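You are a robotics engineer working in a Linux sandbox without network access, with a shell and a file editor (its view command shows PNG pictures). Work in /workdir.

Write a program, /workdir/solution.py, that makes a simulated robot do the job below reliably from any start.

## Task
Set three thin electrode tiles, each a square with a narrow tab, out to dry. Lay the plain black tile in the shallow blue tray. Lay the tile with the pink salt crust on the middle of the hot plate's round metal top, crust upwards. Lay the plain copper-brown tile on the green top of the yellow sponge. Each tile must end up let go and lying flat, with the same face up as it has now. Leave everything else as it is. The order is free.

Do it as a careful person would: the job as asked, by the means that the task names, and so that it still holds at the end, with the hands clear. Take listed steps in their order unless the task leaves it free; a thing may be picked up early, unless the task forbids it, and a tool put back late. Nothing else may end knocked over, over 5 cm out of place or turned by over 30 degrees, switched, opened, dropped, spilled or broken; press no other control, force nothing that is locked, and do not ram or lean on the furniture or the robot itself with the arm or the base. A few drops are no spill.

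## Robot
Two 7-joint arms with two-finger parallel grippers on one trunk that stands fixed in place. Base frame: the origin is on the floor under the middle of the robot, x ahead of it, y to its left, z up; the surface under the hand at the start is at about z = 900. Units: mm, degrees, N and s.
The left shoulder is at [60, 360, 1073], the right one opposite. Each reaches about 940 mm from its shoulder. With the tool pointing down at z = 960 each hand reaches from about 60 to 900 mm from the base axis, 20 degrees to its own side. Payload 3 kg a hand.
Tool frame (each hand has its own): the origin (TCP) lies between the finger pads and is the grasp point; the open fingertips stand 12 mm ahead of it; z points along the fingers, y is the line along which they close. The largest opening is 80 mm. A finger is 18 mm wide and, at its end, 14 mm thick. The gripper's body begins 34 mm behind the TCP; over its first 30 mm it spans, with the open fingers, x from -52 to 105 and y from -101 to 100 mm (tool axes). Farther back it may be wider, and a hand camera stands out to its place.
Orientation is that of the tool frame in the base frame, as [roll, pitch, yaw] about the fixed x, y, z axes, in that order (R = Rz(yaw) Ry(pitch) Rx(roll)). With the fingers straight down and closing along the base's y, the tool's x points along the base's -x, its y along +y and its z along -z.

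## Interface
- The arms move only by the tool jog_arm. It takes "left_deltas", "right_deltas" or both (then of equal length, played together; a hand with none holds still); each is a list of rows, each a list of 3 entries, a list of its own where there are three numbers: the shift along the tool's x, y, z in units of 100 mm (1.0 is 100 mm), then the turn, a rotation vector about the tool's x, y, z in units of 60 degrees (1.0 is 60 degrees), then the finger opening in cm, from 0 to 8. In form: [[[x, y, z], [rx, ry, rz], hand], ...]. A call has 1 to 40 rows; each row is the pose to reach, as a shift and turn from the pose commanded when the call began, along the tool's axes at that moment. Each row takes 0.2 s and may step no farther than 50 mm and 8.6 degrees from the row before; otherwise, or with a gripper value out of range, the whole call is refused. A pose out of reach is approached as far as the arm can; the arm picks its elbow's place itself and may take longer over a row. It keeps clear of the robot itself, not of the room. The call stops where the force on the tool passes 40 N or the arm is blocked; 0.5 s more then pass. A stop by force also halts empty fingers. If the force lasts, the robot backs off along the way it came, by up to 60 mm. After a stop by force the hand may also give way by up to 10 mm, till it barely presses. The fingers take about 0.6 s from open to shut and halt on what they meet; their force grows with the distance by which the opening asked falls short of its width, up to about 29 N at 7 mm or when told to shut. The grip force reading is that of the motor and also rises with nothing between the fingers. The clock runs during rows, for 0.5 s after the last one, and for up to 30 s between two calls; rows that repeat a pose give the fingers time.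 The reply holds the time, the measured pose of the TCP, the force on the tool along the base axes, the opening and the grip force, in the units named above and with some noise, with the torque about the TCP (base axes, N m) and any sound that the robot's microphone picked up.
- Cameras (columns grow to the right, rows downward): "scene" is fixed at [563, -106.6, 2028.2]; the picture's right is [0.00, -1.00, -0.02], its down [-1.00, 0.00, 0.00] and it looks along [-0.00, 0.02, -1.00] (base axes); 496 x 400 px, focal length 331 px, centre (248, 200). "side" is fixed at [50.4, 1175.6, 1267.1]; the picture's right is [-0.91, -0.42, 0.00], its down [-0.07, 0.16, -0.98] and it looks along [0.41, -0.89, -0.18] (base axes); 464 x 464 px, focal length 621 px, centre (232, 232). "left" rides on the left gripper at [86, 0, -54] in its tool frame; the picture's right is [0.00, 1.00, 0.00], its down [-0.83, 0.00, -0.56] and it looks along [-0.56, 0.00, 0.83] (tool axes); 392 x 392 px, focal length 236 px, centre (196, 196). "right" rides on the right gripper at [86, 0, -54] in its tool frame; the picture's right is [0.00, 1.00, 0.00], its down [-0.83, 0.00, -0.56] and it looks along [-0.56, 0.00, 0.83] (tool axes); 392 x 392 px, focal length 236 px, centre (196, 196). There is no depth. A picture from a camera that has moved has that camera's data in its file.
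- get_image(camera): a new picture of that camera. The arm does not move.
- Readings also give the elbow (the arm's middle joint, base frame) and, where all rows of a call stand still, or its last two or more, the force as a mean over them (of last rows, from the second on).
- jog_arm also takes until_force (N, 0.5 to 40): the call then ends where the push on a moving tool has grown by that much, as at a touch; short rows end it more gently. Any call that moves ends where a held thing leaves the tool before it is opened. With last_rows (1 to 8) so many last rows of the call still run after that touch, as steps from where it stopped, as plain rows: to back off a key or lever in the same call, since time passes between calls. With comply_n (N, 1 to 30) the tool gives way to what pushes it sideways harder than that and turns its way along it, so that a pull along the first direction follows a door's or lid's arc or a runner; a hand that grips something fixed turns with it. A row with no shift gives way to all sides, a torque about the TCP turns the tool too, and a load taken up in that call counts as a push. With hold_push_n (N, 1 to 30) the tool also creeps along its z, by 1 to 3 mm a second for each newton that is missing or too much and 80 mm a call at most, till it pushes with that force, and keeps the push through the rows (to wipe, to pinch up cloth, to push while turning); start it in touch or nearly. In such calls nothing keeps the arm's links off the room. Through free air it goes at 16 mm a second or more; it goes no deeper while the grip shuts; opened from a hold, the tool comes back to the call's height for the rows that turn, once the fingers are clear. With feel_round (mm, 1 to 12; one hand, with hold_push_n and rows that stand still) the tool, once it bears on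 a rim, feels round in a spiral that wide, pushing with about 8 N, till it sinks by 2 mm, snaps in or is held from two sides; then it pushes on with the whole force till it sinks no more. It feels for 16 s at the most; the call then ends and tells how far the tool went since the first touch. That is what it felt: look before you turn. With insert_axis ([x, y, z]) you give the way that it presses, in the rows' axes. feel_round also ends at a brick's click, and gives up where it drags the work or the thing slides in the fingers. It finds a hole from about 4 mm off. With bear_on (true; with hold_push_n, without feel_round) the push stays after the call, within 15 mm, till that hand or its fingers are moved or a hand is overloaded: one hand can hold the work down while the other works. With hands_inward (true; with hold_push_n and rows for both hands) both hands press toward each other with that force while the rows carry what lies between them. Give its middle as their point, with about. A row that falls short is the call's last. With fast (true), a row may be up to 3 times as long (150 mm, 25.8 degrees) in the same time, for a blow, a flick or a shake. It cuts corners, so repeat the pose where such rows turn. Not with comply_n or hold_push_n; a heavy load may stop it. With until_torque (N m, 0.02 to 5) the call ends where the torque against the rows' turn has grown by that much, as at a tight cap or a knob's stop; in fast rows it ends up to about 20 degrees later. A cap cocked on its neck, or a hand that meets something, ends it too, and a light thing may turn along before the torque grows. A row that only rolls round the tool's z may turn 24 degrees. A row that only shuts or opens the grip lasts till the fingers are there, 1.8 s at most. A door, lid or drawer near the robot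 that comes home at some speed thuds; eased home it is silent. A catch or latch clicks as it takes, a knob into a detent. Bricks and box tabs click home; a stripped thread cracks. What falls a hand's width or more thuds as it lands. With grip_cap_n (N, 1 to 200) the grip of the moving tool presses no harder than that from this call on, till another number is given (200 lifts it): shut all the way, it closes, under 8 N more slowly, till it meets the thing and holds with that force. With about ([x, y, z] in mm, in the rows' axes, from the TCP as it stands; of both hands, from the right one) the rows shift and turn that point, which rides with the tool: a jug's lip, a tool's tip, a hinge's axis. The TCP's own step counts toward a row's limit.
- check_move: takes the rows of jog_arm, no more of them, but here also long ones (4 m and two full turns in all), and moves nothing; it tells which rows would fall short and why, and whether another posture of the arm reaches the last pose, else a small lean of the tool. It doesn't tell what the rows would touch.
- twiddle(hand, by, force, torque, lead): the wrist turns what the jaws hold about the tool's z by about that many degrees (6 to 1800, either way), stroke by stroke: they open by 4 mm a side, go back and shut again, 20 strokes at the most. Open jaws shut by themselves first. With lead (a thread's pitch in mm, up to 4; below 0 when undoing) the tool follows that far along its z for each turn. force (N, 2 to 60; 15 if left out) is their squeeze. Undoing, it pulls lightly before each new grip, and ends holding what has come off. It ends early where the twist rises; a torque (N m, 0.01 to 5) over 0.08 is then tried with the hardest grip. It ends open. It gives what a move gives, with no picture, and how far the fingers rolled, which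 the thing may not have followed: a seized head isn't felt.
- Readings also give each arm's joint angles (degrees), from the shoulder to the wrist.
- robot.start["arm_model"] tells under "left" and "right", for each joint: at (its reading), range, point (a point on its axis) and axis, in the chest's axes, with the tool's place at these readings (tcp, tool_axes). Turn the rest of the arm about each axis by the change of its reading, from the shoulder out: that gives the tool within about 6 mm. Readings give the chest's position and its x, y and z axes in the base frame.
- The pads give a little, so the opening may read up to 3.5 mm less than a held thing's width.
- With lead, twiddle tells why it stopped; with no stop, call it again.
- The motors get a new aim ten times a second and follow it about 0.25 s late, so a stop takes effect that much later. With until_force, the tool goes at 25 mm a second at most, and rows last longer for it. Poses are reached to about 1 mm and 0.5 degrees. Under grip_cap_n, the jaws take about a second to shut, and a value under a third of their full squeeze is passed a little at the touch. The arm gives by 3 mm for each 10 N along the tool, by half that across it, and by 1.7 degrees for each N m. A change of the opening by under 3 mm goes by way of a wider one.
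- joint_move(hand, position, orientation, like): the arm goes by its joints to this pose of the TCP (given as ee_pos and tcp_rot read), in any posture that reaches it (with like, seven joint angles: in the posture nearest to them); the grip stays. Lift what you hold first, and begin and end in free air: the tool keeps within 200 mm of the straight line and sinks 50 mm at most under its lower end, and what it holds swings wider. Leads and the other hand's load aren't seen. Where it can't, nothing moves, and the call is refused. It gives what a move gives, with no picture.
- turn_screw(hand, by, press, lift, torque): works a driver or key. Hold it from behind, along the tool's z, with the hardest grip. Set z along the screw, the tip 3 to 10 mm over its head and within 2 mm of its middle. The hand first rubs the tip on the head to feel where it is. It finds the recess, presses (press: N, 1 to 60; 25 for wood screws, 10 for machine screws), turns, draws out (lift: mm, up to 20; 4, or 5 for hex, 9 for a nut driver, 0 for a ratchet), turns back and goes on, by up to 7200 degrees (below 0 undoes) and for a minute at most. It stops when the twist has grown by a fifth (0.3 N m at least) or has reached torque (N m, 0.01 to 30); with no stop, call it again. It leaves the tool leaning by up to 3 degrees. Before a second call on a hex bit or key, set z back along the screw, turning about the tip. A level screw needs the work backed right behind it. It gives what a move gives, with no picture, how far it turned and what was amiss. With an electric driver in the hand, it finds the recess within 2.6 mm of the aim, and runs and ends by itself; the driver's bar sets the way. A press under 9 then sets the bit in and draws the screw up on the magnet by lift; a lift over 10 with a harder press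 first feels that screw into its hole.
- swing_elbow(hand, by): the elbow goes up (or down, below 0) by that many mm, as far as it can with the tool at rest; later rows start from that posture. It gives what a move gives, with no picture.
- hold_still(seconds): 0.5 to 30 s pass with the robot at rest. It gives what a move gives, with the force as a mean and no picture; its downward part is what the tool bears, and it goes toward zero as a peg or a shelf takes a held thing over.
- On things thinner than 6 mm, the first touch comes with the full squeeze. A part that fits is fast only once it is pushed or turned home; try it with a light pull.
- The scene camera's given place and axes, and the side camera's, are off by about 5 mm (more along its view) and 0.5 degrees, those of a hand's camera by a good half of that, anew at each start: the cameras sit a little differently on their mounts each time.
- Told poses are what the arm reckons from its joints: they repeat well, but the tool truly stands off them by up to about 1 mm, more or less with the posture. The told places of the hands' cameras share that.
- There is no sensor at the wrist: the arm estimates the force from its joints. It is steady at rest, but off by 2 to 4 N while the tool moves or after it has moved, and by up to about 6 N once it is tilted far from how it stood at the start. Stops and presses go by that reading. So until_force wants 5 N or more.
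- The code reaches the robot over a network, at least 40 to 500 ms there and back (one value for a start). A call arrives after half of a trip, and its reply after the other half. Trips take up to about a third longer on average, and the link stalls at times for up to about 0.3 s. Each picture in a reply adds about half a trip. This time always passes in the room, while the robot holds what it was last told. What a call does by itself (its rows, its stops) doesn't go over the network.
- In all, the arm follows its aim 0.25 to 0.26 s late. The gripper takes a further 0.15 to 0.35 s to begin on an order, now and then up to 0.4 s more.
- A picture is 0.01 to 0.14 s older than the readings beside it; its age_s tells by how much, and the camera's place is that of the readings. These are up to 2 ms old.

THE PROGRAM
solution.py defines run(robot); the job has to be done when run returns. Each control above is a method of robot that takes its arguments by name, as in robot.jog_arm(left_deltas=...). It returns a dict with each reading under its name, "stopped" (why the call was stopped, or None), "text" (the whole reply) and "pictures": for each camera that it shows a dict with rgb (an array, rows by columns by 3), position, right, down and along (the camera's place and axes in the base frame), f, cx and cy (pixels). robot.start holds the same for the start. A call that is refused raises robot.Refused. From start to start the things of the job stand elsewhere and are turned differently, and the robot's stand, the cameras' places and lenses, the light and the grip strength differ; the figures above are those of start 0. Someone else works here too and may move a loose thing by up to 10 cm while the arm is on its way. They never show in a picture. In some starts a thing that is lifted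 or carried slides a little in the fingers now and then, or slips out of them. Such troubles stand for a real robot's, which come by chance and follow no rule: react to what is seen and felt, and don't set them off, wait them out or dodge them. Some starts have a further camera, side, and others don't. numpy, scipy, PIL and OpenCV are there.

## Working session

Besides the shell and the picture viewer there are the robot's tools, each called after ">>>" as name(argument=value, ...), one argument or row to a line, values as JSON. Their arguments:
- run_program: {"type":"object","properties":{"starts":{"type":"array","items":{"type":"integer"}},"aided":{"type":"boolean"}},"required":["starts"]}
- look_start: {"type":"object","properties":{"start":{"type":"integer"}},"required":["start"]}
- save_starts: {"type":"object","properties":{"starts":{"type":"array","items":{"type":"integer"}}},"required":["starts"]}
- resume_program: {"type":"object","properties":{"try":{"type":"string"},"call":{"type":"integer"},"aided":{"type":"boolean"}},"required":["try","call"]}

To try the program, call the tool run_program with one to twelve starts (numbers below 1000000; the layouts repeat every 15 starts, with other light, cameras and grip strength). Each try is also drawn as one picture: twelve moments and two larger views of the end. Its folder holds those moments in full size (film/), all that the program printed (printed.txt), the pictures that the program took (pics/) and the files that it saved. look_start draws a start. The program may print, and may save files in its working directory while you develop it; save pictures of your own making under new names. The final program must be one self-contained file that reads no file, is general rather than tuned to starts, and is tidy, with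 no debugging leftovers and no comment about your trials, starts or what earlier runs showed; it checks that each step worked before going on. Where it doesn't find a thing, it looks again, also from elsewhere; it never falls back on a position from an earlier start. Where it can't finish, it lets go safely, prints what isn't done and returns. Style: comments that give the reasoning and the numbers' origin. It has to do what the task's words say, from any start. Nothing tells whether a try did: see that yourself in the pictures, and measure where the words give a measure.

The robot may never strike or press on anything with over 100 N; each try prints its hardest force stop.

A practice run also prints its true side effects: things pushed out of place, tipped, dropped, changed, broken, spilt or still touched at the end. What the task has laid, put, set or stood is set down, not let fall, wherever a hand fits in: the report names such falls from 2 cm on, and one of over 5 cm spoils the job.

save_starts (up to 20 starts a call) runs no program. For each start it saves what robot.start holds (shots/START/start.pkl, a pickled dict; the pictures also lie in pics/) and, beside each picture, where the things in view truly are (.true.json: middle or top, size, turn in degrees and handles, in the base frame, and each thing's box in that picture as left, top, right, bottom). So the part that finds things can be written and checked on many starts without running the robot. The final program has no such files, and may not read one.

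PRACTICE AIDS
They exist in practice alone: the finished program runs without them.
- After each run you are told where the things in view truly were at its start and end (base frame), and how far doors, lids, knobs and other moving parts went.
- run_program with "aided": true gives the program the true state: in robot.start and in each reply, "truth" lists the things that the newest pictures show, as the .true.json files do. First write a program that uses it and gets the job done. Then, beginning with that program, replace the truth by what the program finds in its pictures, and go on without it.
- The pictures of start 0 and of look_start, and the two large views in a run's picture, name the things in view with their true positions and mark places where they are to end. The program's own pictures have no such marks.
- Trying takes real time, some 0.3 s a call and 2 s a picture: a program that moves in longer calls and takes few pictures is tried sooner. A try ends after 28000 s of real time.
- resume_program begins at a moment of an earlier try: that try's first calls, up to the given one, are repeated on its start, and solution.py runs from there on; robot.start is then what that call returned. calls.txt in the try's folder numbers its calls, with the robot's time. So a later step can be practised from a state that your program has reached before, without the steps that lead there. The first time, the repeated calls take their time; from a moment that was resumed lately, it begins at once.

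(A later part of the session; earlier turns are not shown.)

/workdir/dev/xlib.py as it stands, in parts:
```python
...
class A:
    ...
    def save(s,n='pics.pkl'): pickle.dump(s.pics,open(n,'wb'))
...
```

View /workdir/runs/039_start83/film.png

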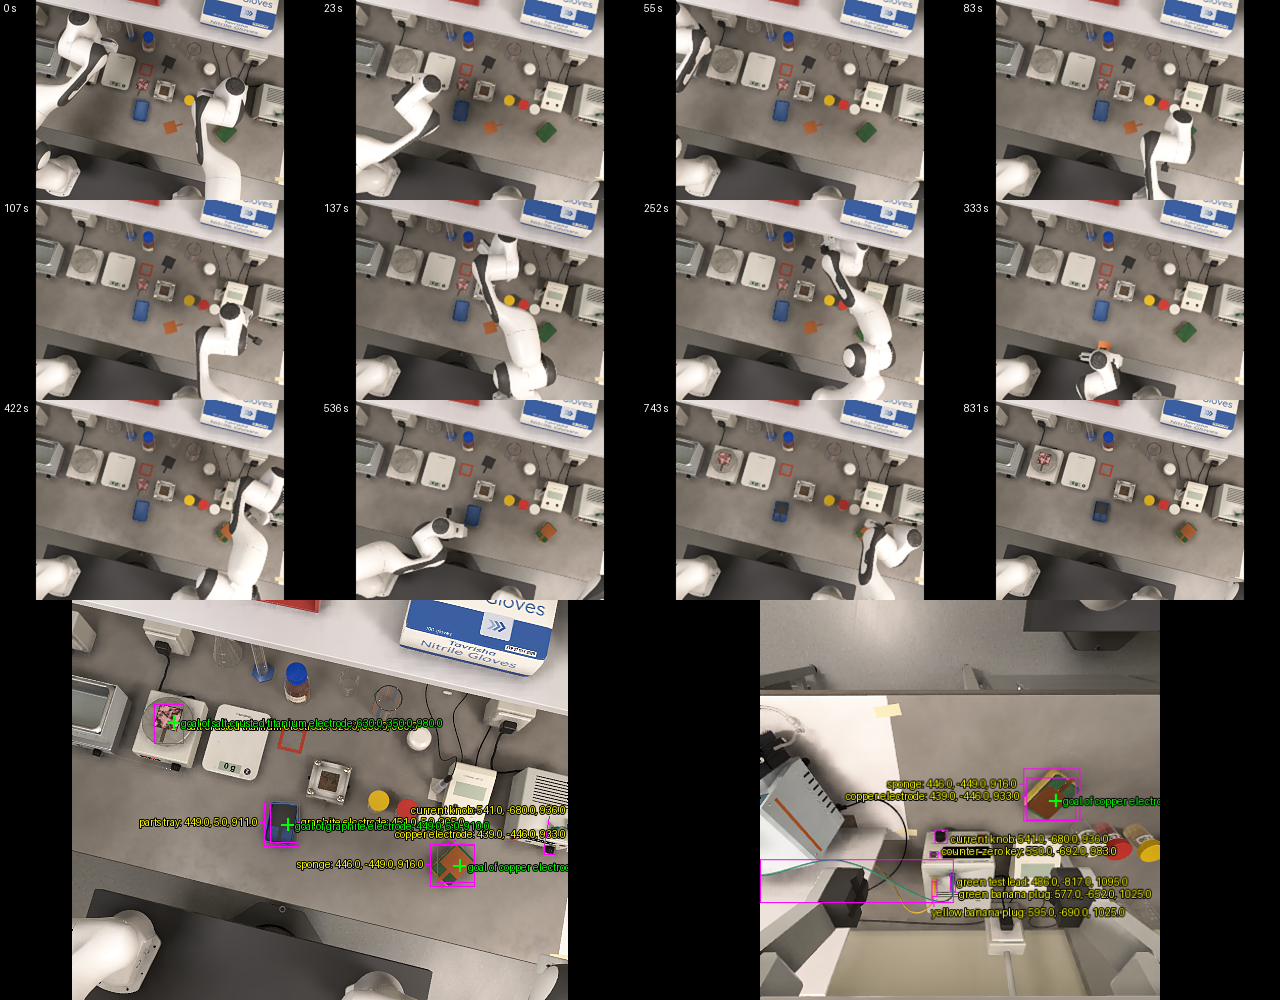

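View /workdir/runs/039_start85/film.png

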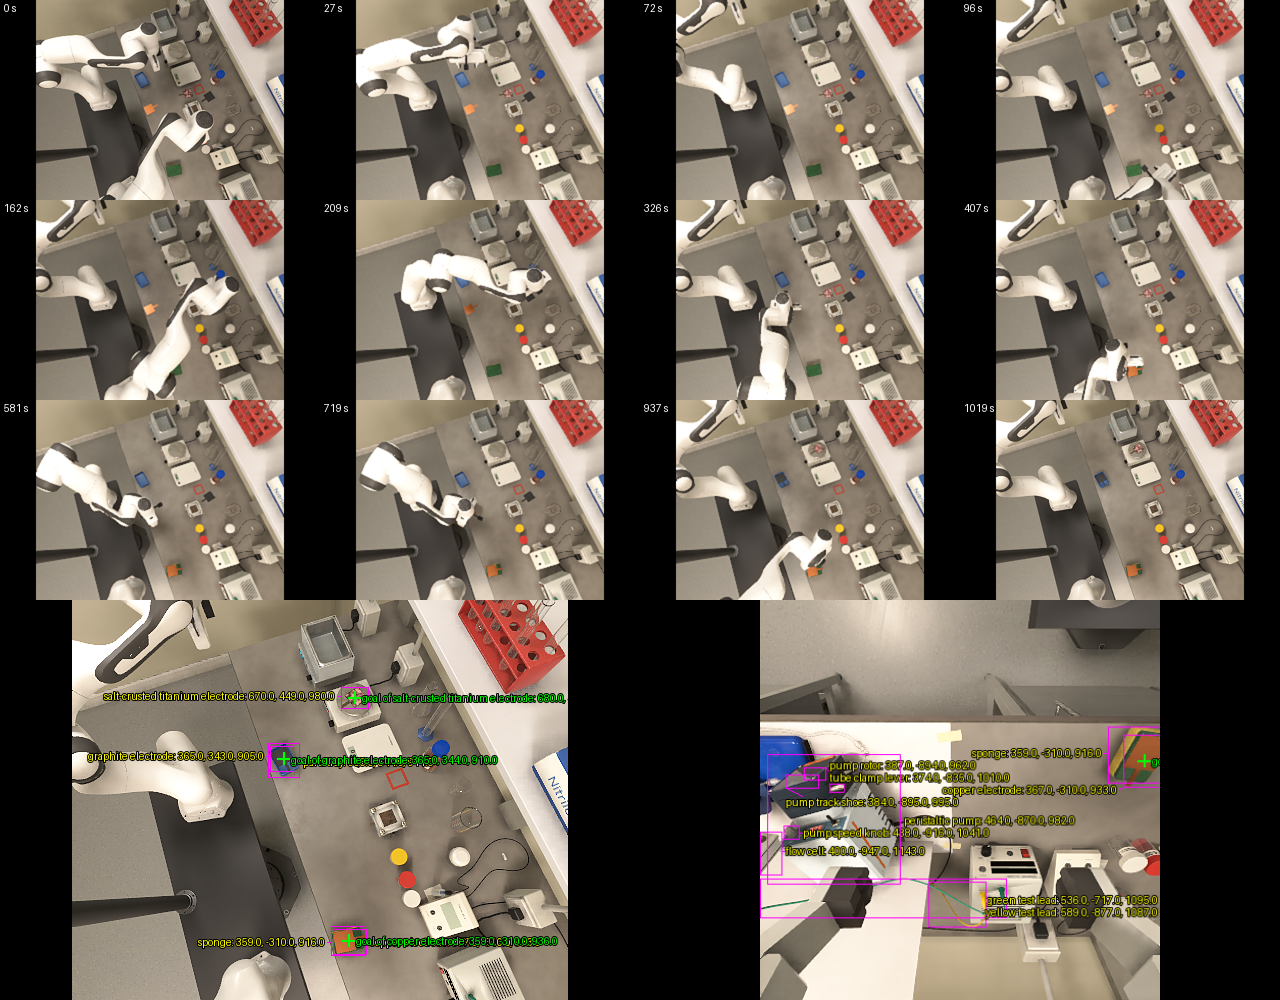

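View /workdir/runs/039_start86/film.png

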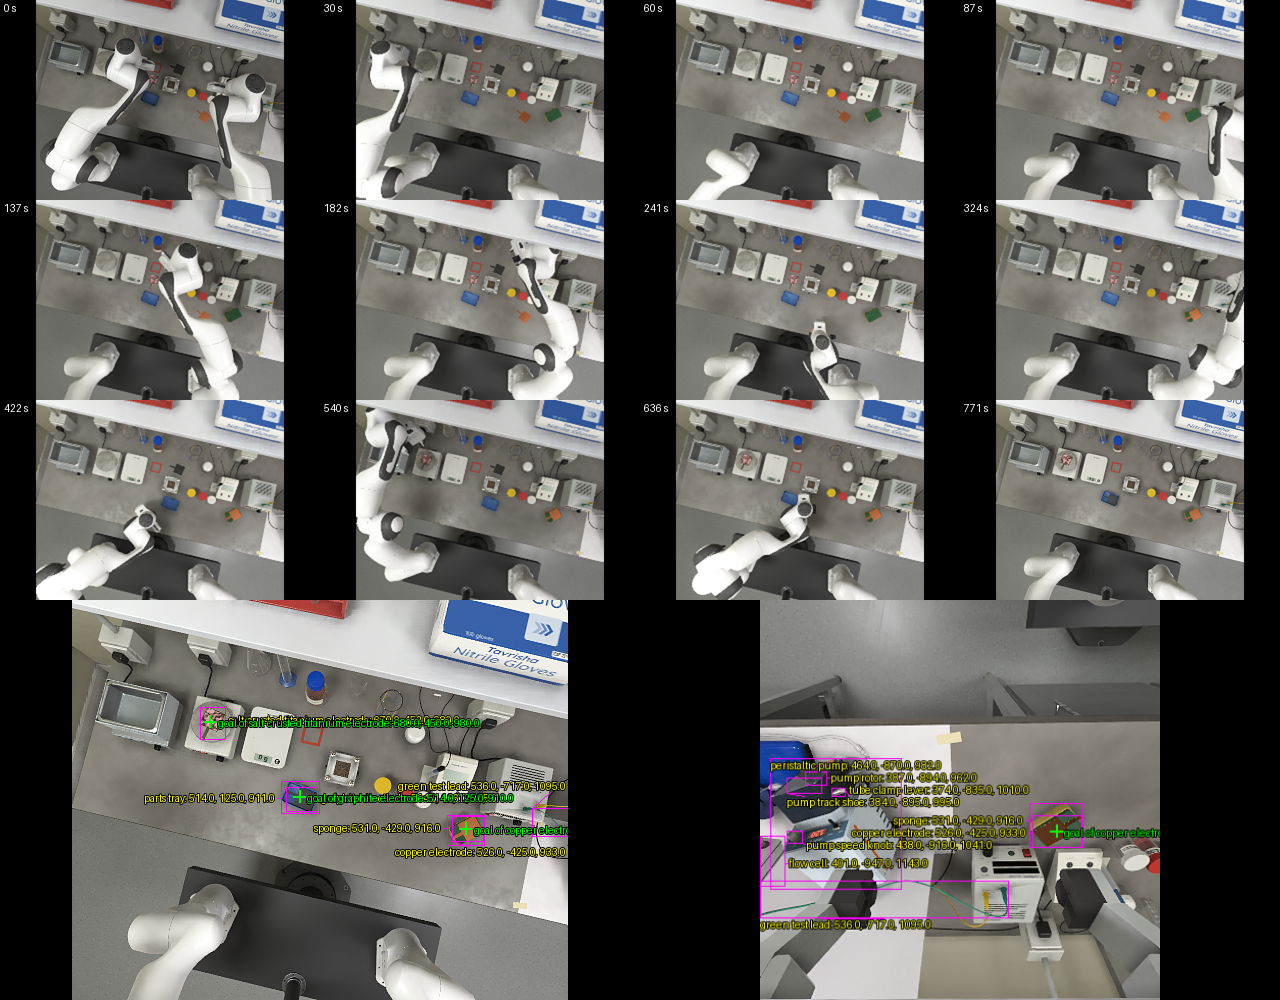

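View /workdir/runs/039_start87/film.png

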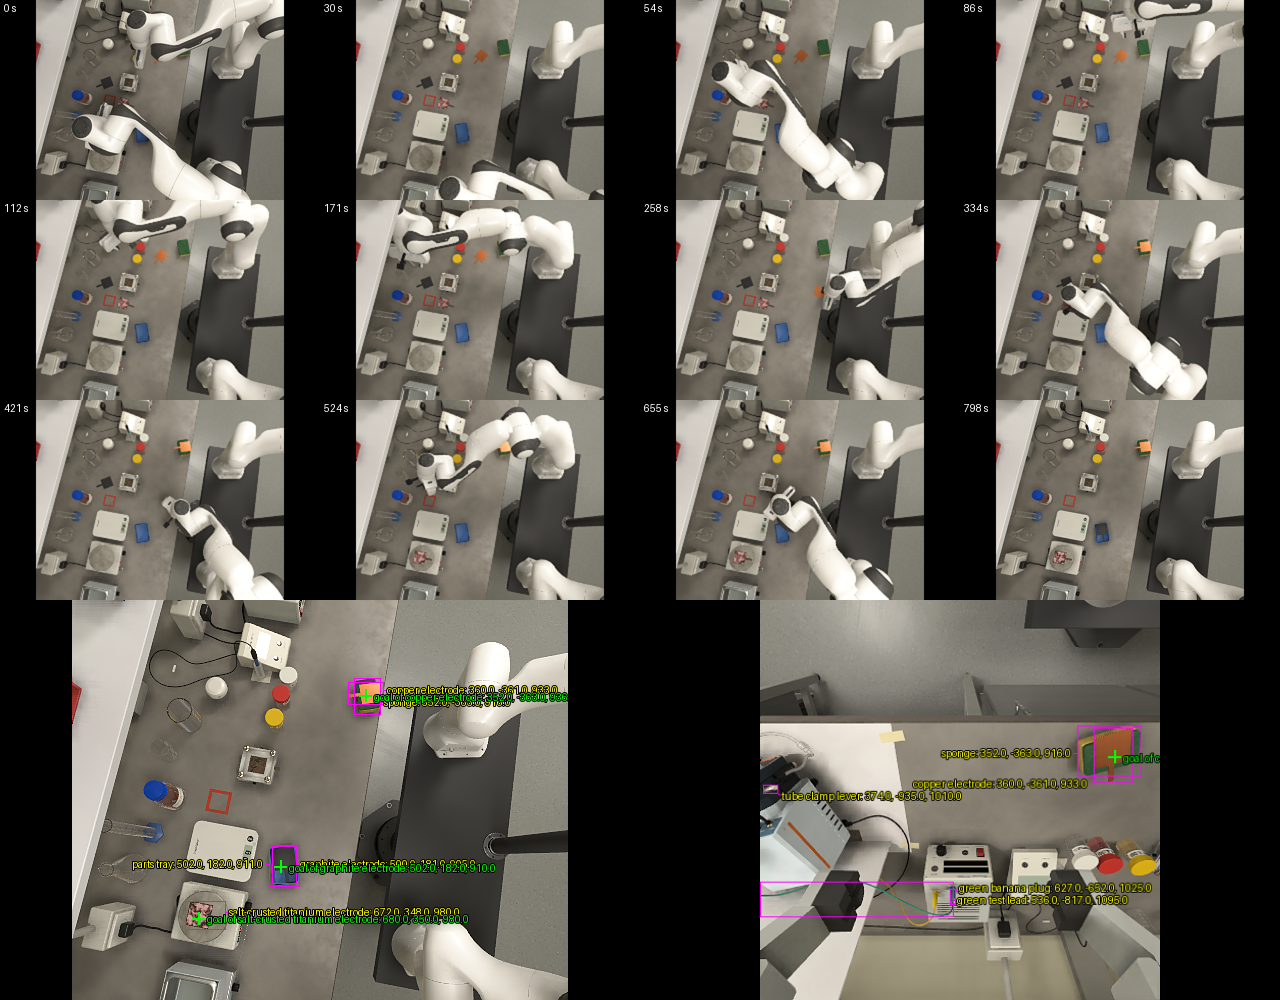

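View /workdir/runs/039_start88/film.png

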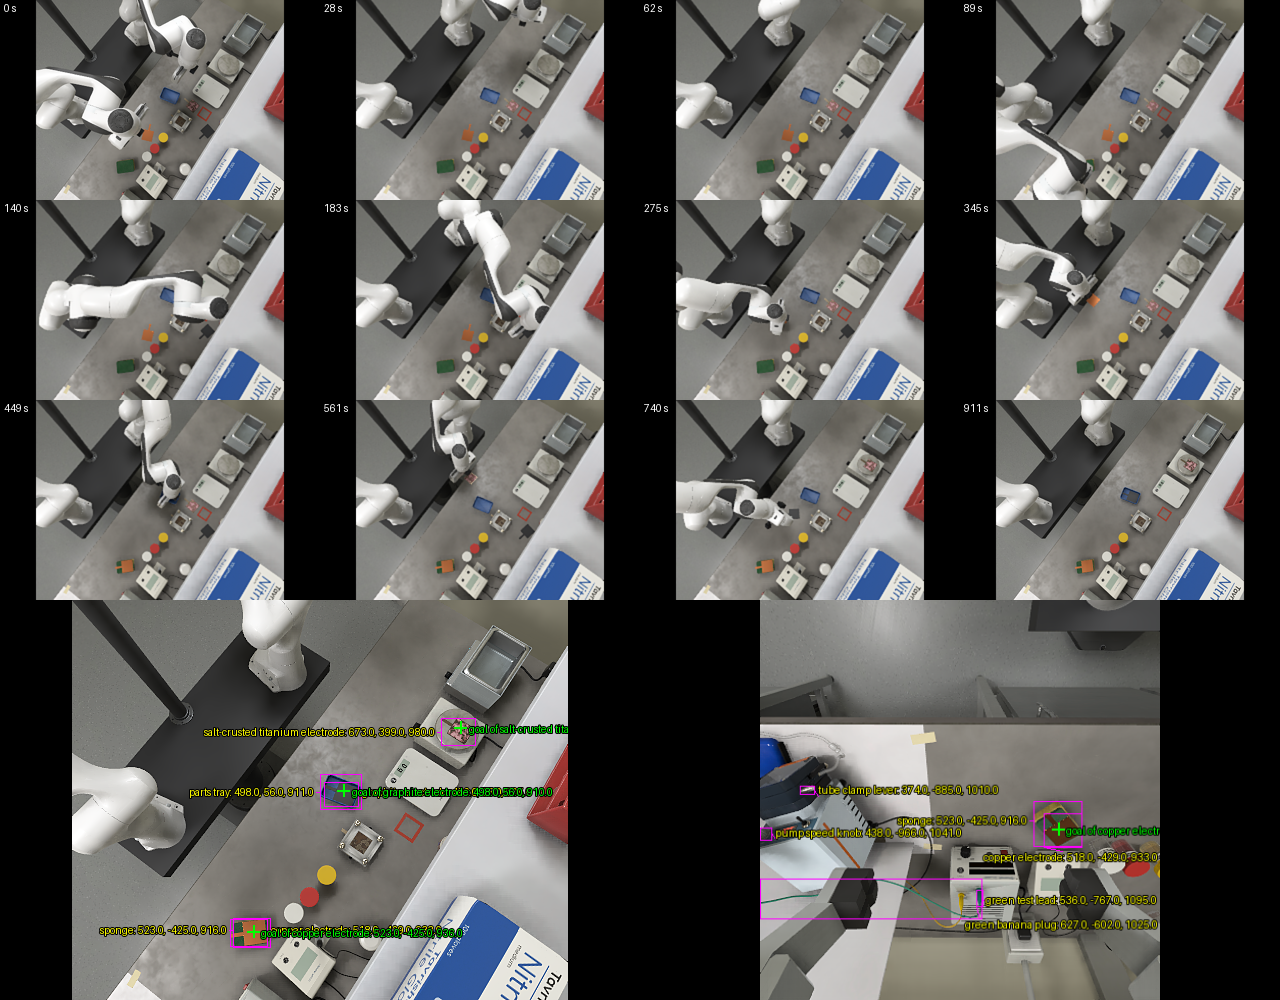

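```bash
cd /workdir; cat dev/odd.sh; head -c 1500 runs/039_start85/calls.txt; echo; for d in runs/038_* runs/039_*; do echo "== $d"; grep -ciE 'thud|left the tool|slip|lost|blocked|force' $d/calls.txt; done
```

```text
#!/bin/bash
# anomalies of runs
for r in "$@"; do echo "== $r"; python - $r <<'P'
import sys,re
last=''
for l in open('/workdir/runs/%s/log.txt'%sys.argv[1]):
    t=re.sub(' +',' ',l.rstrip()).replace(' 0 0 ',' ').replace(' 180 0 ',' ').replace(' 180 -0 ',' ')
    m=re.search(r'err (\S+) (\S+) (\S+)',t); bad=False
    if m:
        x,y,a=map(float,m.groups()); bad=max(abs(x),abs(y))>(3.5 if 'inhand' in t else 5) or (abs(a)>5 and 'sponge' not in t)
    m=re.search(r'tilt (\S+)',t)
    if m and m.group(1)!='None' and float(m.group(1))>4: bad=True
    m=re.search(r'lower .* = (\S+)',t)
    if m and abs(float(m.group(1)))>2.4: bad=True
    if 'CHECK' in t:
        t=re.sub(r'left hand would fall short: row [0-9, ]*|right hand would fall short: row [0-9, ]*|row \d+: ','',t)
        if 'CHECK' in last: continue
    if bad or re.search(r'STOP|NONE|go .*False|CHECK|Trace|Error|let_go|move_vessel|shift_v|move_tray|set_aside|pick |room ',t): print(t[:125])
    last=t
P
done
1 4.5 s jog_arm
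2 6.5 s jog_arm
3 6.8 s get_image
4 8.7 s jog_arm
5 9.0 s get_image
6 10.8 s jog_arm
7 11.2 s get_image
8 12.9 s jog_arm
9 13.3 s get_image
10 16.3 s jog_arm
11 16.6 s get_image
12 21.5 s jog_arm
13 21.8 s get_image
14 26.6 s jog_arm
15 27.0 s get_image
16 31.8 s jog_arm
17 32.1 s get_image
18 35.1 s jog_arm
19 35.4 s get_image
20 37.4 s jog_arm
21 37.7 s get_image
22 39.7 s jog_arm
23 40.0 s get_image
24 41.8 s jog_arm
25 42.1 s get_image
26 44.3 s jog_arm
27 44.7 s get_image
28 46.6 s jog_arm
29 46.9 s get_image
30 48.7 s jog_arm
31 49.1 s get_image
32 51.0 s jog_arm
33 51.3 s get_image
34 54.3 s jog_arm
35 54.7 s get_image
36 56.6 s jog_arm
37 57.0 s get_image
38 58.9 s jog_arm
39 59.2 s get_image
40 61.1 s jog_arm
41 61.5 s get_image
42 72.2 s jog_arm
43 74.1 s joint_move
44 76.3 s jog_arm
45 76.6 s get_image
46 78.5 s jog_arm
47 78.9 s get_image
48 80.7 s jog_arm
49 81.0 s get_image
50 82.8 s jog_arm
51 83.1 s get_image
52 86.2 s jog_arm
53 86.5 s get_image
54 91.3 s jog_arm
55 91.7 s get_image
56 96.5 s jog_arm
57 96.8 s get_image
58 101.7 s jog_arm
59 102.0 s get_image
60 105.0 s jog_arm
61 105.4 s get_image
62 107.3 s jog_arm
63 107.7 s get_image
64 109.6 s jog_arm
65 110.0 s get_image
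66 111.9 s jog_arm
67 112.2 s get_image
68 114.5 s jog_arm
69 114.8 s get_image
70 116.7 s jog_arm
71 117.0 s get_image
72 119.0 s jog_arm
73 119.3 s get_image
74 121.1 s jog_arm
75 121.4 s get_image
76 124.4 s jog_arm
77 124.8 s get_image
78 126.7 s jog_arm
79 127.0 s g
== runs/038_start119
0
== runs/038_start126
0
== runs/038_start136
0
== runs/038_start82
0
== runs/038_start94
0
== runs/039_start83
0
== runs/039_start85
0
== runs/039_start86
0
== runs/039_start87
0
== runs/039_start88
0
```

```bash
cd /workdir; cat dev/track.py | head -30; python dev/track.py 039_start85 430 900 | cut -c1-120 | head -90
```

```text
import sys,json,glob,numpy as np
from scipy.spatial.transform import Rotation
run=sys.argv[1]; a,b=int(sys.argv[2]),int(sys.argv[3])
T=[l.split()[1] for l in open(f'/workdir/runs/{run}/calls.txt') if 'get_image' in l]
F=sorted(glob.glob(f'/workdir/runs/{run}/pics/*.json'),key=lambda f:int(f.split('/')[-1].split('_')[0])); F=[f for f in F if 'true' not in f and not f.split('/')[-1].startswith('000')]
C=np.array([[0,1,0],[-.83,0,-.56],[-.56,0,.83]]); C/=np.linalg.norm(C,axis=1)[:,None]
for t,f in zip(T,F):
    if a<=float(t)<=b:
        d=json.load(open(f)); R=np.array([d[k] for k in ('right','down','along')]).T@C; p=np.array(d['position'])-R@[86,0,-54]
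        print(t.split('.')[0],f.split('/')[-1][:-5],*p.round().astype(int),'|',*Rotation.from_matrix(R).as_euler('xyz',degrees=True).round().astype(int),end=' ;; ')
447 225_left 643 138 943 | -180 0 -110 ;; 451 229_left 649 135 1008 | 177 4 -104 ;; 457 233_left 607 170 997 | -163 24 1
```

>>> run_program(
  starts=[90,92,93,95,99],
)

```text
start 90: the program ran to its end; ended at 836 s after 373 calls; force stops 0; side effects: none; picture: runs/040_start90/film.png
truly, at the start (base frame, mm): graphite electrode middle [812.0, -112.0, 901.0], turned -32.0 degrees; parts tray middle [446.0, 138.0, 911.0], turned 12.0 degrees; salt-crusted titanium electrode middle [677.0, 87.0, 900.0], turned -98.0 degrees; hot plate top [730.0, 400.0, 980.0], turned -90.0 degrees; copper electrode middle [381.0, -12.0, 900.0], turned -13.0 degrees; sponge middle [579.0, -477.0, 916.0]; yellow screw cap middle [655.0, -175.0, 971.0], turned -90.0 degrees; red screw cap middle [650.0, -250.0, 971.0], turned -90.0 degrees; white screw cap middle [640.0, -308.0, 971.0], turned -90.0 degrees; yellow buffer jar middle [655.0, -175.0, 937.0], turned -90.0 degrees; red buffer jar middle [650.0, -250.0, 937.0], turned -90.0 degrees; sample jar middle [640.0, -308.0, 937.0], turned -90.0 degrees; heat knob middle [626.0, 360.0, 932.0], turned to 0.0 degrees (shut 0.0, open 270.0); bench scale tare button middle [661.0, 176.0, 919.0], slid to -0.0 (shut 0.0, open 2.0); thumb nut middle [645.0, -80.0, 933.0], turned -90.0 degrees; meter probe middle [735.0, -324.0, 985.0], turned -90.0 degrees
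truly, at the end (base frame, mm): graphite electrode middle [445.0, 139.0, 905.0], turned -78.0 degrees; parts tray middle [446.0, 138.0, 911.0], turned 12.0 degrees; salt-crusted titanium electrode middle [724.0, 401.0, 980.0], turned -86.0 degrees; hot plate top [730.0, 400.0, 980.0], turned -90.0 degrees; copper electrode middle [580.0, -470.0, 933.0], turned 176.0 degrees; sponge middle [579.0, -477.0, 916.0]; green test lead middle [586.0, -767.0, 1095.0]; tube clamp lever middle [424.0, -885.0, 1010.0], turned to -0.0 degrees (shut 0.0, open 70.0); flow cell middle [450.0, -997.0, 1143.0], turned -90.0 degrees
truly, parts that move: heat knob turns from 0 (shut) to 270 (open) degrees: 0 at the start, 0 to 0 on the way, 0 at the end; bench scale tare button slides from 0 (shut) to 2 (open) mm: -0 at the start, -0 to -0 on the way, -0 at the end; bath time knob turns from 0 (shut) to 270 (open) degrees: 0 at the start, 0 to 0 on the way, 0 at the end; bath start key slides from 0 (shut) to 2 (open) mm: -0 at the start, -0 to -0 on the way, -0 at the end; current knob turns from 0 (shut) to 270 (open) degrees: 0 at the start, 0 to 0 on the way, 0 at the end; meter power key slides from 0 (shut) to 2 (open) mm: -0 at the start, -0 to -0 on the way, -0 at the end; supply power switch turns from -12 (shut) to 12 (open) degrees: -12 at the start, -12 to -12 on the way, -12 at the end; calibration key slides from 0 (shut) to 2 (open) mm: -0 at the start, -0 to -0 on the way, -0 at the end

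start 92: the program ran to its end; ended at 708 s after 345 calls; force stops 0; side effects: none; picture: runs/040_start92/film.png
truly, at the start (base frame, mm): graphite electrode middle [772.0, 45.0, 901.0], turned 92.0 degrees; parts tray middle [434.0, 264.0, 911.0], turned -116.0 degrees; salt-crusted titanium electrode middle [627.0, 137.0, 900.0], turned -98.0 degrees; hot plate top [680.0, 450.0, 980.0], turned -90.0 degrees; copper electrode middle [415.0, -92.0, 900.0], turned -23.0 degrees; sponge middle [409.0, -379.0, 916.0]; meter probe middle [685.0, -274.0, 985.0], turned -90.0 degrees; red screw cap middle [600.0, -200.0, 971.0], turned -90.0 degrees; yellow screw cap middle [605.0, -125.0, 971.0], turned -90.0 degrees; white screw cap middle [590.0, -258.0, 971.0], turned -90.0 degrees; bench scale tare button middle [611.0, 226.0, 919.0], slid to -0.0 (shut 0.0, open 2.0); red buffer jar middle [600.0, -200.0, 937.0], turned -90.0 degrees; yellow buffer jar middle [605.0, -125.0, 937.0], turned -90.0 degrees; sample jar middle [590.0, -258.0, 937.0], turned -90.0 degrees; dial middle [800.0, -195.0, 948.0], turned to 0.0 degrees (shut 0.0, open 355.0); heat knob middle [576.0, 410.0, 932.0], turned to 0.0 degrees (shut 0.0, open 270.0)
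truly, at the end (base frame, mm): graphite electrode middle [435.0, 262.0, 905.0], turned 154.0 degrees; parts tray middle [434.0, 264.0, 911.0], turned -116.0 degrees; salt-crusted titanium electrode middle [671.0, 450.0, 980.0], turned -99.0 degrees; hot plate top [680.0, 450.0, 980.0], turned -90.0 degrees; copper electrode middle [404.0, -374.0, 933.0], turned -151.0 degrees; sponge middle [409.0, -379.0, 916.0]; green test lead middle [536.0, -717.0, 1095.0]; tube clamp lever middle [374.0, -835.0, 1010.0], turned to -0.0 degrees (shut 0.0, open 70.0); flow cell middle [400.0, -947.0, 1143.0], turned -90.0 degrees; pump track shoe middle [384.0, -895.0, 995.0], slid to -0.0 (shut 0.0, open 6.0); pump speed knob middle [438.0, -916.0, 1041.0], turned to 135.0 degrees (shut 0.0, open 270.0); pump rotor middle [387.0, -894.0, 962.0], turned to 0.0 degrees (shut 0.0, open 360.0); peristaltic pump middle [464.0, -870.0, 982.0], turned -73.0 degrees
truly, parts that move: bench scale tare button slides from 0 (shut) to 2 (open) mm: -0 at the start, -0 to -0 on the way, -0 at the end; dial turns from 0 (shut) to 355 (open) degrees: 0 at the start, 0 to 0 on the way, 0 at the end; heat knob turns from 0 (shut) to 270 (open) degrees: 0 at the start, 0 to 0 on the way, 0 at the end; bath time knob turns from 0 (shut) to 270 (open) degrees: 0 at the start, 0 to 0 on the way, 0 at the end; top bench drawers bench drawer slides from 0 (shut) to 475 (open) mm: 0 at the start, 0 to 0 on the way, 0 at the end; bath start key slides from 0 (shut) to 2 (open) mm: -0 at the start, -0 to -0 on the way, -0 at the end; calibration key slides from 0 (shut) to 2 (open) mm: -0 at the start, -0 to -0 on the way, -0 at the end; meter power key slides from 0 (shut) to 2 (open) mm: -0 at the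 start, -0 to -0 on the way, -0 at the end

start 93: the program ran to its end; ended at 861 s after 392 calls; force stops 0; side effects: none; picture: runs/040_start93/film.png
truly, at the start (base frame, mm): graphite electrode middle [799.0, -18.0, 901.0], turned -173.0 degrees; parts tray middle [433.0, 187.0, 911.0], turned 11.0 degrees; salt-crusted titanium electrode middle [677.0, 137.0, 900.0], turned -98.0 degrees; hot plate top [730.0, 450.0, 980.0], turned -90.0 degrees; copper electrode middle [563.0, -85.0, 900.0], turned -39.0 degrees; sponge middle [479.0, -435.0, 916.0]; heat knob middle [626.0, 410.0, 932.0], turned to 0.0 degrees (shut 0.0, open 270.0); bench scale tare button middle [661.0, 226.0, 919.0], slid to -0.0 (shut 0.0, open 2.0); yellow screw cap middle [655.0, -125.0, 971.0], turned -90.0 degrees; red screw cap middle [650.0, -200.0, 971.0], turned -90.0 degrees; white screw cap middle [640.0, -258.0, 971.0], turned -90.0 degrees; bench scale middle [735.0, 275.0, 909.0], turned -90.0 degrees; hot plate middle [723.0, 450.0, 940.0], turned -90.0 degrees; yellow buffer jar middle [655.0, -125.0, 937.0], turned -90.0 degrees; red buffer jar middle [650.0, -200.0, 937.0], turned -90.0 degrees; sample jar middle [640.0, -258.0, 937.0], turned -90.0 degrees
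truly, at the end (base frame, mm): graphite electrode middle [431.0, 188.0, 905.0], turned 102.0 degrees; parts tray middle [433.0, 187.0, 911.0], turned 11.0 degrees; salt-crusted titanium electrode middle [720.0, 452.0, 980.0], turned -96.0 degrees; hot plate top [730.0, 450.0, 980.0], turned -90.0 degrees; copper electrode middle [475.0, -442.0, 933.0], turned -34.0 degrees; sponge middle [479.0, -435.0, 916.0]; tube clamp lever middle [424.0, -835.0, 1010.0], turned to -0.0 degrees (shut 0.0, open 70.0); green test lead middle [586.0, -717.0, 1095.0]; flow cell middle [450.0, -947.0, 1143.0], turned -90.0 degrees; pump track shoe middle [434.0, -895.0, 995.0], slid to -0.0 (shut 0.0, open 6.0); pump speed knob middle [488.0, -916.0, 1041.0], turned to 135.0 degrees (shut 0.0, open 270.0); pump rotor middle [437.0, -894.0, 962.0], turned to 0.0 degrees (shut 0.0, open 360.0)
truly, parts that move: heat knob turns from 0 (shut) to 270 (open) degrees: 0 at the start, 0 to 0 on the way, 0 at the end; bench scale tare button slides from 0 (shut) to 2 (open) mm: -0 at the start, -0 to -0 on the way, -0 at the end; bath time knob turns from 0 (shut) to 270 (open) degrees: 0 at the start, 0 to 0 on the way, 0 at the end; bath start key slides from 0 (shut) to 2 (open) mm: -0 at the start, -0 to -0 on the way, -0 at the end; supply power switch turns from -12 (shut) to 12 (open) degrees: -12 at the start, -12 to -12 on the way, -12 at the end; counter zero key slides from 0 (shut) to 2 (open) mm: -0 at the start, -0 to -0 on the way, -0 at the end; output key slides from 0 (shut) to 2 (open) mm: -0 at the start, -0 to -0 on the way, -0 at the end; current knob turns from 0 (shut) to 270 (open) degrees: 0 at the start, 0 to 0 on the way, 0 at the end

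start 95: the program ran to its end; ended at 897 s after 388 calls; force stops 0; side effects: none; picture: runs/040_start95/film.png
truly, at the start (base frame, mm): graphite electrode middle [798.0, -72.0, 901.0], turned -163.0 degrees; parts tray middle [492.0, 287.0, 911.0], turned -173.0 degrees; salt-crusted titanium electrode middle [677.0, 87.0, 900.0], turned -98.0 degrees; hot plate top [730.0, 400.0, 980.0], turned -90.0 degrees; copper electrode middle [422.0, -5.0, 900.0], turned -103.0 degrees; sponge middle [467.0, -444.0, 916.0]; yellow screw cap middle [655.0, -175.0, 971.0], turned -90.0 degrees; red screw cap middle [650.0, -250.0, 971.0], turned -90.0 degrees; white screw cap middle [640.0, -308.0, 971.0], turned -90.0 degrees; yellow buffer jar middle [655.0, -175.0, 937.0], turned -90.0 degrees; red buffer jar middle [650.0, -250.0, 937.0], turned -90.0 degrees; heat knob middle [626.0, 360.0, 932.0], turned to 0.0 degrees (shut 0.0, open 270.0); thumb nut middle [645.0, -80.0, 933.0], turned -90.0 degrees; bench scale tare button middle [661.0, 176.0, 919.0], slid to -0.0 (shut 0.0, open 2.0); sample jar middle [640.0, -308.0, 937.0], turned -90.0 degrees; meter probe middle [735.0, -324.0, 985.0], turned -90.0 degrees
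truly, at the end (base frame, mm): graphite electrode middle [490.0, 286.0, 905.0], turned 98.0 degrees; parts tray middle [491.0, 289.0, 911.0], turned -172.0 degrees; salt-crusted titanium electrode middle [722.0, 402.0, 980.0], turned -95.0 degrees; hot plate top [730.0, 400.0, 980.0], turned -90.0 degrees; copper electrode middle [466.0, -436.0, 933.0], turned -169.0 degrees; sponge middle [467.0, -444.0, 916.0]; green test lead middle [586.0, -767.0, 1095.0]; tube clamp lever middle [424.0, -885.0, 1010.0], turned to -0.0 degrees (shut 0.0, open 70.0); flow cell middle [450.0, -997.0, 1143.0], turned -90.0 degrees
truly, parts that move: heat knob turns from 0 (shut) to 270 (open) degrees: 0 at the start, 0 to 0 on the way, 0 at the end; bench scale tare button slides from 0 (shut) to 2 (open) mm: -0 at the start, -0 to -0 on the way, -0 at the end; bath time knob turns from 0 (shut) to 270 (open) degrees: 0 at the start, 0 to 0 on the way, 0 at the end; bath start key slides from 0 (shut) to 2 (open) mm: -0 at the start, -0 to -0 on the way, -0 at the end; current knob turns from 0 (shut) to 270 (open) degrees: 0 at the start, 0 to 0 on the way, 0 at the end; meter power key slides from 0 (shut) to 2 (open) mm: -0 at the start, -0 to -0 on the way, -0 at the end; calibration key slides from 0 (shut) to 2 (open) mm: -0 at the start, -0 to -0 on the way, -0 at the end; supply power switch turns from -12 (shut) to 12 (open) degrees: -12 at the start, -12 to -12 on the way, -12 at the end

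start 99: the program ran to its end; ended at 865 s after 398 calls; force stops 0; side effects: none; picture: runs/040_start99/film.png
truly, at the start (base frame, mm): graphite electrode middle [695.0, -11.0, 901.0], turned -10.0 degrees; parts tray middle [446.0, 93.0, 911.0], turned -74.0 degrees; salt-crusted titanium electrode middle [577.0, 137.0, 900.0], turned -98.0 degrees; hot plate top [630.0, 450.0, 980.0], turned -90.0 degrees; copper electrode middle [352.0, -150.0, 900.0], turned 107.0 degrees; sponge middle [455.0, -452.0, 916.0]; meter probe middle [635.0, -274.0, 985.0], turned -90.0 degrees; white screw cap middle [540.0, -258.0, 971.0], turned -90.0 degrees; red screw cap middle [550.0, -200.0, 971.0], turned -90.0 degrees; blue bottle cap middle [810.0, 150.0, 1040.0], turned -175.0 degrees; yellow screw cap middle [555.0, -125.0, 971.0], turned -90.0 degrees; meter power key middle [595.0, -325.0, 934.0], slid to -0.0 (shut 0.0, open 2.0); sample jar middle [540.0, -258.0, 937.0], turned -90.0 degrees; bench scale middle [635.0, 275.0, 909.0], turned -90.0 degrees; red buffer jar middle [550.0, -200.0, 937.0], turned -90.0 degrees; bench scale tare button middle [561.0, 226.0, 919.0], slid to -0.0 (shut 0.0, open 2.0)
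truly, at the end (base frame, mm): graphite electrode middle [443.0, 91.0, 905.0], turned -164.0 degrees; parts tray middle [446.0, 92.0, 911.0], turned -74.0 degrees; salt-crusted titanium electrode middle [621.0, 445.0, 980.0], turned -60.0 degrees; hot plate top [630.0, 450.0, 980.0], turned -90.0 degrees; copper electrode middle [454.0, -444.0, 933.0], turned -174.0 degrees; sponge middle [455.0, -453.0, 916.0]; green test lead middle [486.0, -717.0, 1095.0]; pump direction switch middle [363.0, -845.0, 1039.0], turned to 0.0 degrees (shut -25.0, open 25.0); tube clamp lever middle [324.0, -835.0, 1010.0], turned to -0.0 degrees (shut 0.0, open 70.0); flow cell middle [350.0, -947.0, 1143.0], turned -90.0 degrees; pump speed knob middle [388.0, -916.0, 1041.0], turned to 135.0 degrees (shut 0.0, open 270.0); peristaltic pump middle [414.0, -870.0, 982.0], turned -73.0 degrees; green banana plug middle [577.0, -552.0, 1025.0], turned -90.0 degrees; yellow test lead middle [539.0, -877.0, 1087.0]; counter zero key middle [550.0, -592.0, 983.0], slid to -0.0 (shut 0.0, open 2.0); yellow banana plug middle [595.0, -590.0, 1025.0], turned -90.0 degrees
truly, parts that move: meter power key slides from 0 (shut) to 2 (open) mm: -0 at the start, -0 to -0 on the way, -0 at the end; bench scale tare button slides from 0 (shut) to 2 (open) mm: -0 at the start, -0 to -0 on the way, -0 at the end; heat knob turns from 0 (shut) to 270 (open) degrees: 0 at the start, 0 to 0 on the way, 0 at the end; bath time knob turns from 0 (shut) to 270 (open) degrees: 0 at the start, 0 to 0 on the way, 0 at the end; top bench drawers bench drawer slides from 0 (shut) to 475 (open) mm: 0 at the start, 0 to 0 on the way, 0 at the end; bath start key slides from 0 (shut) to 2 (open) mm: -0 at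 the start, -0 to -0 on the way, -0 at the end; current knob turns from 0 (shut) to 270 (open) degrees: 0 at the start, 0 to 0 on the way, 0 at the end; supply power switch turns from -12 (shut) to 12 (open) degrees: -12 at the start, -12 to -12 on the way, -12 at the end
```

```bash
cd /workdir; for d in runs/040_*; do echo "== $d $(wc -c < $d/printed.txt)"; done; ls runs/039_start85/pics | wc -l; ls runs/039_start85/pics | tail -5; grep -c get_image runs/039_start85/calls.txt
python - <<'P'
from PIL import Image
ims=[Image.open(f'/workdir/runs/040_start{s}/film.png').crop((72,600,568,1000)) for s in (90,92,93,95,99)]
import glob
last=[Image.open(sorted(glob.glob(f'/workdir/runs/040_start{s}/film/*.png'))[-1]).convert('RGB') for s in (90,92,93,95,99)]
print([l.size for l in last])
W=Image.new('RGB',(496*3,400*2))
for i,l in enumerate(last): W.paste(l.resize((496,400)),((i%3)*496,(i//3)*400))
W.save('/tmp/ends040.png')
P
```

```text
== runs/040_start90 0
== runs/040_start92 0
== runs/040_start93 0
== runs/040_start95 0
== runs/040_start99 0
248
458_left.png
461_left.json
461_left.png
464_left.json
464_left.png
120
[(640, 400), (640, 400), (640, 400), (640, 400), (640, 400)]
```

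View /tmp/ends040.png

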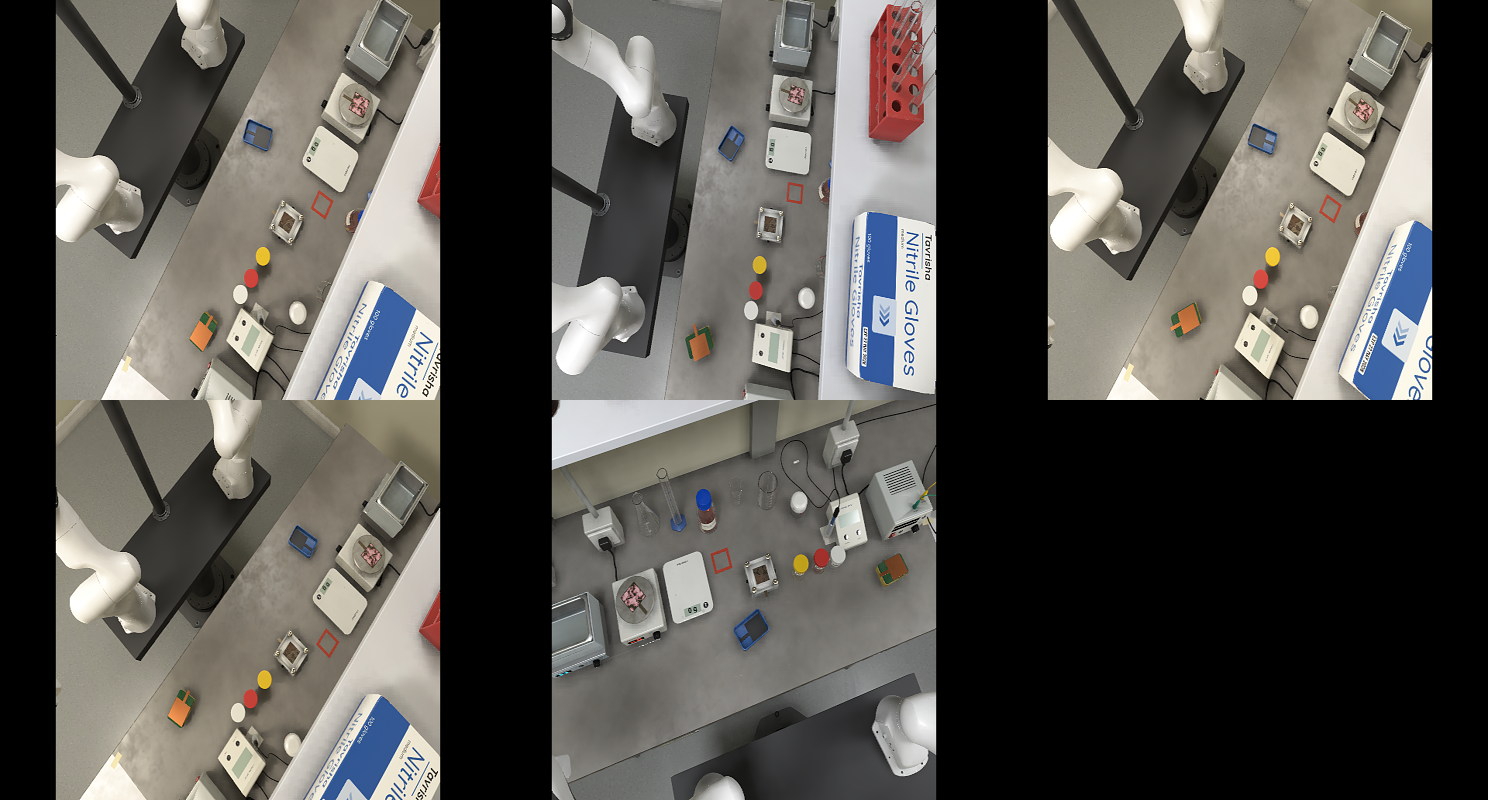

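```bash
cd /workdir; python dev/track.py 039_start85 430 1020 | sed 's/ ;; /\n/g' | head -80; echo; grep -n "^def \|^class \|^    def " src/p6_job.py
```

```text
447 225_left 643 138 943 | -180 0 -110
451 229_left 649 135 1008 | 177 4 -104
457 233_left 607 170 997 | -163 24 179
463 236_left 696 228 1024 | -156 25 99
488 241_left 551 126 944 | -180 0 -6
495 244_left 472 112 914 | -180 0 -6
497 246_left 470 112 940 | -180 0 -6
521 251_left 491 115 943 | 180 0 -145
529 256_left 408 100 913 | -180 0 -144
532 258_left 408 101 941 | 180 0 -144
553 263_left 426 100 943 | 180 0 8
562 268_left 368 92 914 | -180 0 8
565 270_left 327 87 914 | -180 0 9
568 272_left 325 88 941 | -180 0 9
590 277_left 340 87 943 | 180 0 -170
598 282_left 335 87 914 | 180 0 -170
601 284_left 327 88 914 | 180 0 -170
604 286_left 326 88 940 | 180 0 -170
610 290_left 270 92 937 | -180 0 178
638 305_left 490 297 1007 | -176 8 -176
644 308_left 512 328 1003 | -174 23 90
649 312_left 545 262 998 | -155 16 32
655 315_left 638 398 1063 | -156 -29 16
659 318_left 713 456 1088 | -170 17 38
663 321_left 650 494 1080 | 160 19 73
682 326_left 461 238 944 | 180 0 -32
691 331_left 403 171 914 | -180 0 -31
694 333_left 402 171 940 | 180 0 -31
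707 336_left 418 187 944 | 180 0 -50
716 341_left 388 152 914 | -180 0 -48
718 344_left 326 91 914 | -180 0 -47
721 346_left 326 90 940 | 180 0 -47
740 349_left 345 107 943 | -180 0 103
749 354_left 337 98 914 | -180 0 103
752 356_left 327 90 914 | 180 0 103
754 358_left 325 90 940 | -180 0 103
763 363_left 275 92 936 | -180 0 178
788 374_left 681 454 1034 | -180 0 -164
803 384_left 666 473 1085 | -168 11 -164
809 387_left 716 430 1084 | 167 19 -75
821 391_left 699 498 1083 | 174 24 57
847 399_right 727 50 944 | 180 0 -168
870 408_right 361 362 965 | -180 0 -81
898 420_left 372 402 1006 | -158 8 151
905 423_left 406 331 1003 | 157 21 -89
917 427_left 408 362 1004 | -161 20 50
931 433_right 365 -350 1029 | 156 -3 -174
937 437_right 381 -246 1043 | -157 20 110
949 441_right 418 -302 1050 | 166 23 -24
966 447_left 656 488 1079 | -166 22 174
972 450_left 667 359 1107 | 157 24 -139
984 454_left 724 408 1082 | -157 22 -5
990 458_left 396 343 1005 | -166 21 8
998 461_left 361 417 1000 | -156 20 145
1005 464_left 318 265 1050 | 155 18 -156

5:class Stuck(Exception):
9:class Dropped(Exception):
14:class Load:
33:def window(pose, half):
38:def shift_between(a, b, period=360):
43:class Job:
46:    def __init__(self, robot):
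58:    def picture(self, arm):
66:    def view(self, arm):
71:    def sweep(self, offset=0):
89:    def views_round(self, place, count, distance):
95:    def survey(self):
116:    def look(self, arm, thing, within, least=0.25):
129:    def locate(self, thing):
159:    def note(self, thing, pose):
166:    def arm_for(self, pose):
170:    def balls(self, opening):
182:    def clear_off(self, arm):
187:    def park(self, arm):
198:    def take_turn(self, arm):
201:    def go(self, arm, goal):
211:    def travel(self, arm, goal, opening=None):
225:    def lower(self, arm, goal, beyond=0):
246:    def rise(self, arm, height=HOVER):
250:    def hover(self, arm, thing, goal, opening):
264:    def slide(self, thing, plan):
290:    def at_edge(self, tile):
295:    def bring_to_edge(self, tile, carrier):
324:    def move_tray(self, reach, turn, worth):
332:    def move_tray_off(self, tile, track):
338:    def make_room_at_tray(self):
348:    def put_tray_back(self):
359:    def shift_vessel(self, vessel, plan):
377:    def move_vessel(self, vessel, place, reach, worth):
390:    def move_vessel_off(self, tile, way):
404:    def put_vessel_back(self, vessel, home):
410:    def at_rest(self, tile, pose):
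418:    def check_hold(self, arm):
424:    def pick(self, arm, tile, grip, hold):
448:    def release(self, arm):
456:    def set_aside(self, arm):
485:    def carrier(self, tile):
491:    def lay(self, arm):
529:    def best_grip(self, tile, *grips):
534:    def free_up(self, tile):
547:    def nudge(self, tile):
576:    def take_down(self, tile):
595:    def fetch(self, tile):
616:    def miss(self, tile):
622:    def laid(self, tile):
629:    def perched(self, tile):
633:    def look_again(self, tile):
641:    def settle(self, tile):
658:    def let_go(self):
668:    def attempt(self, what, step, *things):
677:    def do_round(self):
684:    def work(self):
699:def run(robot):
```

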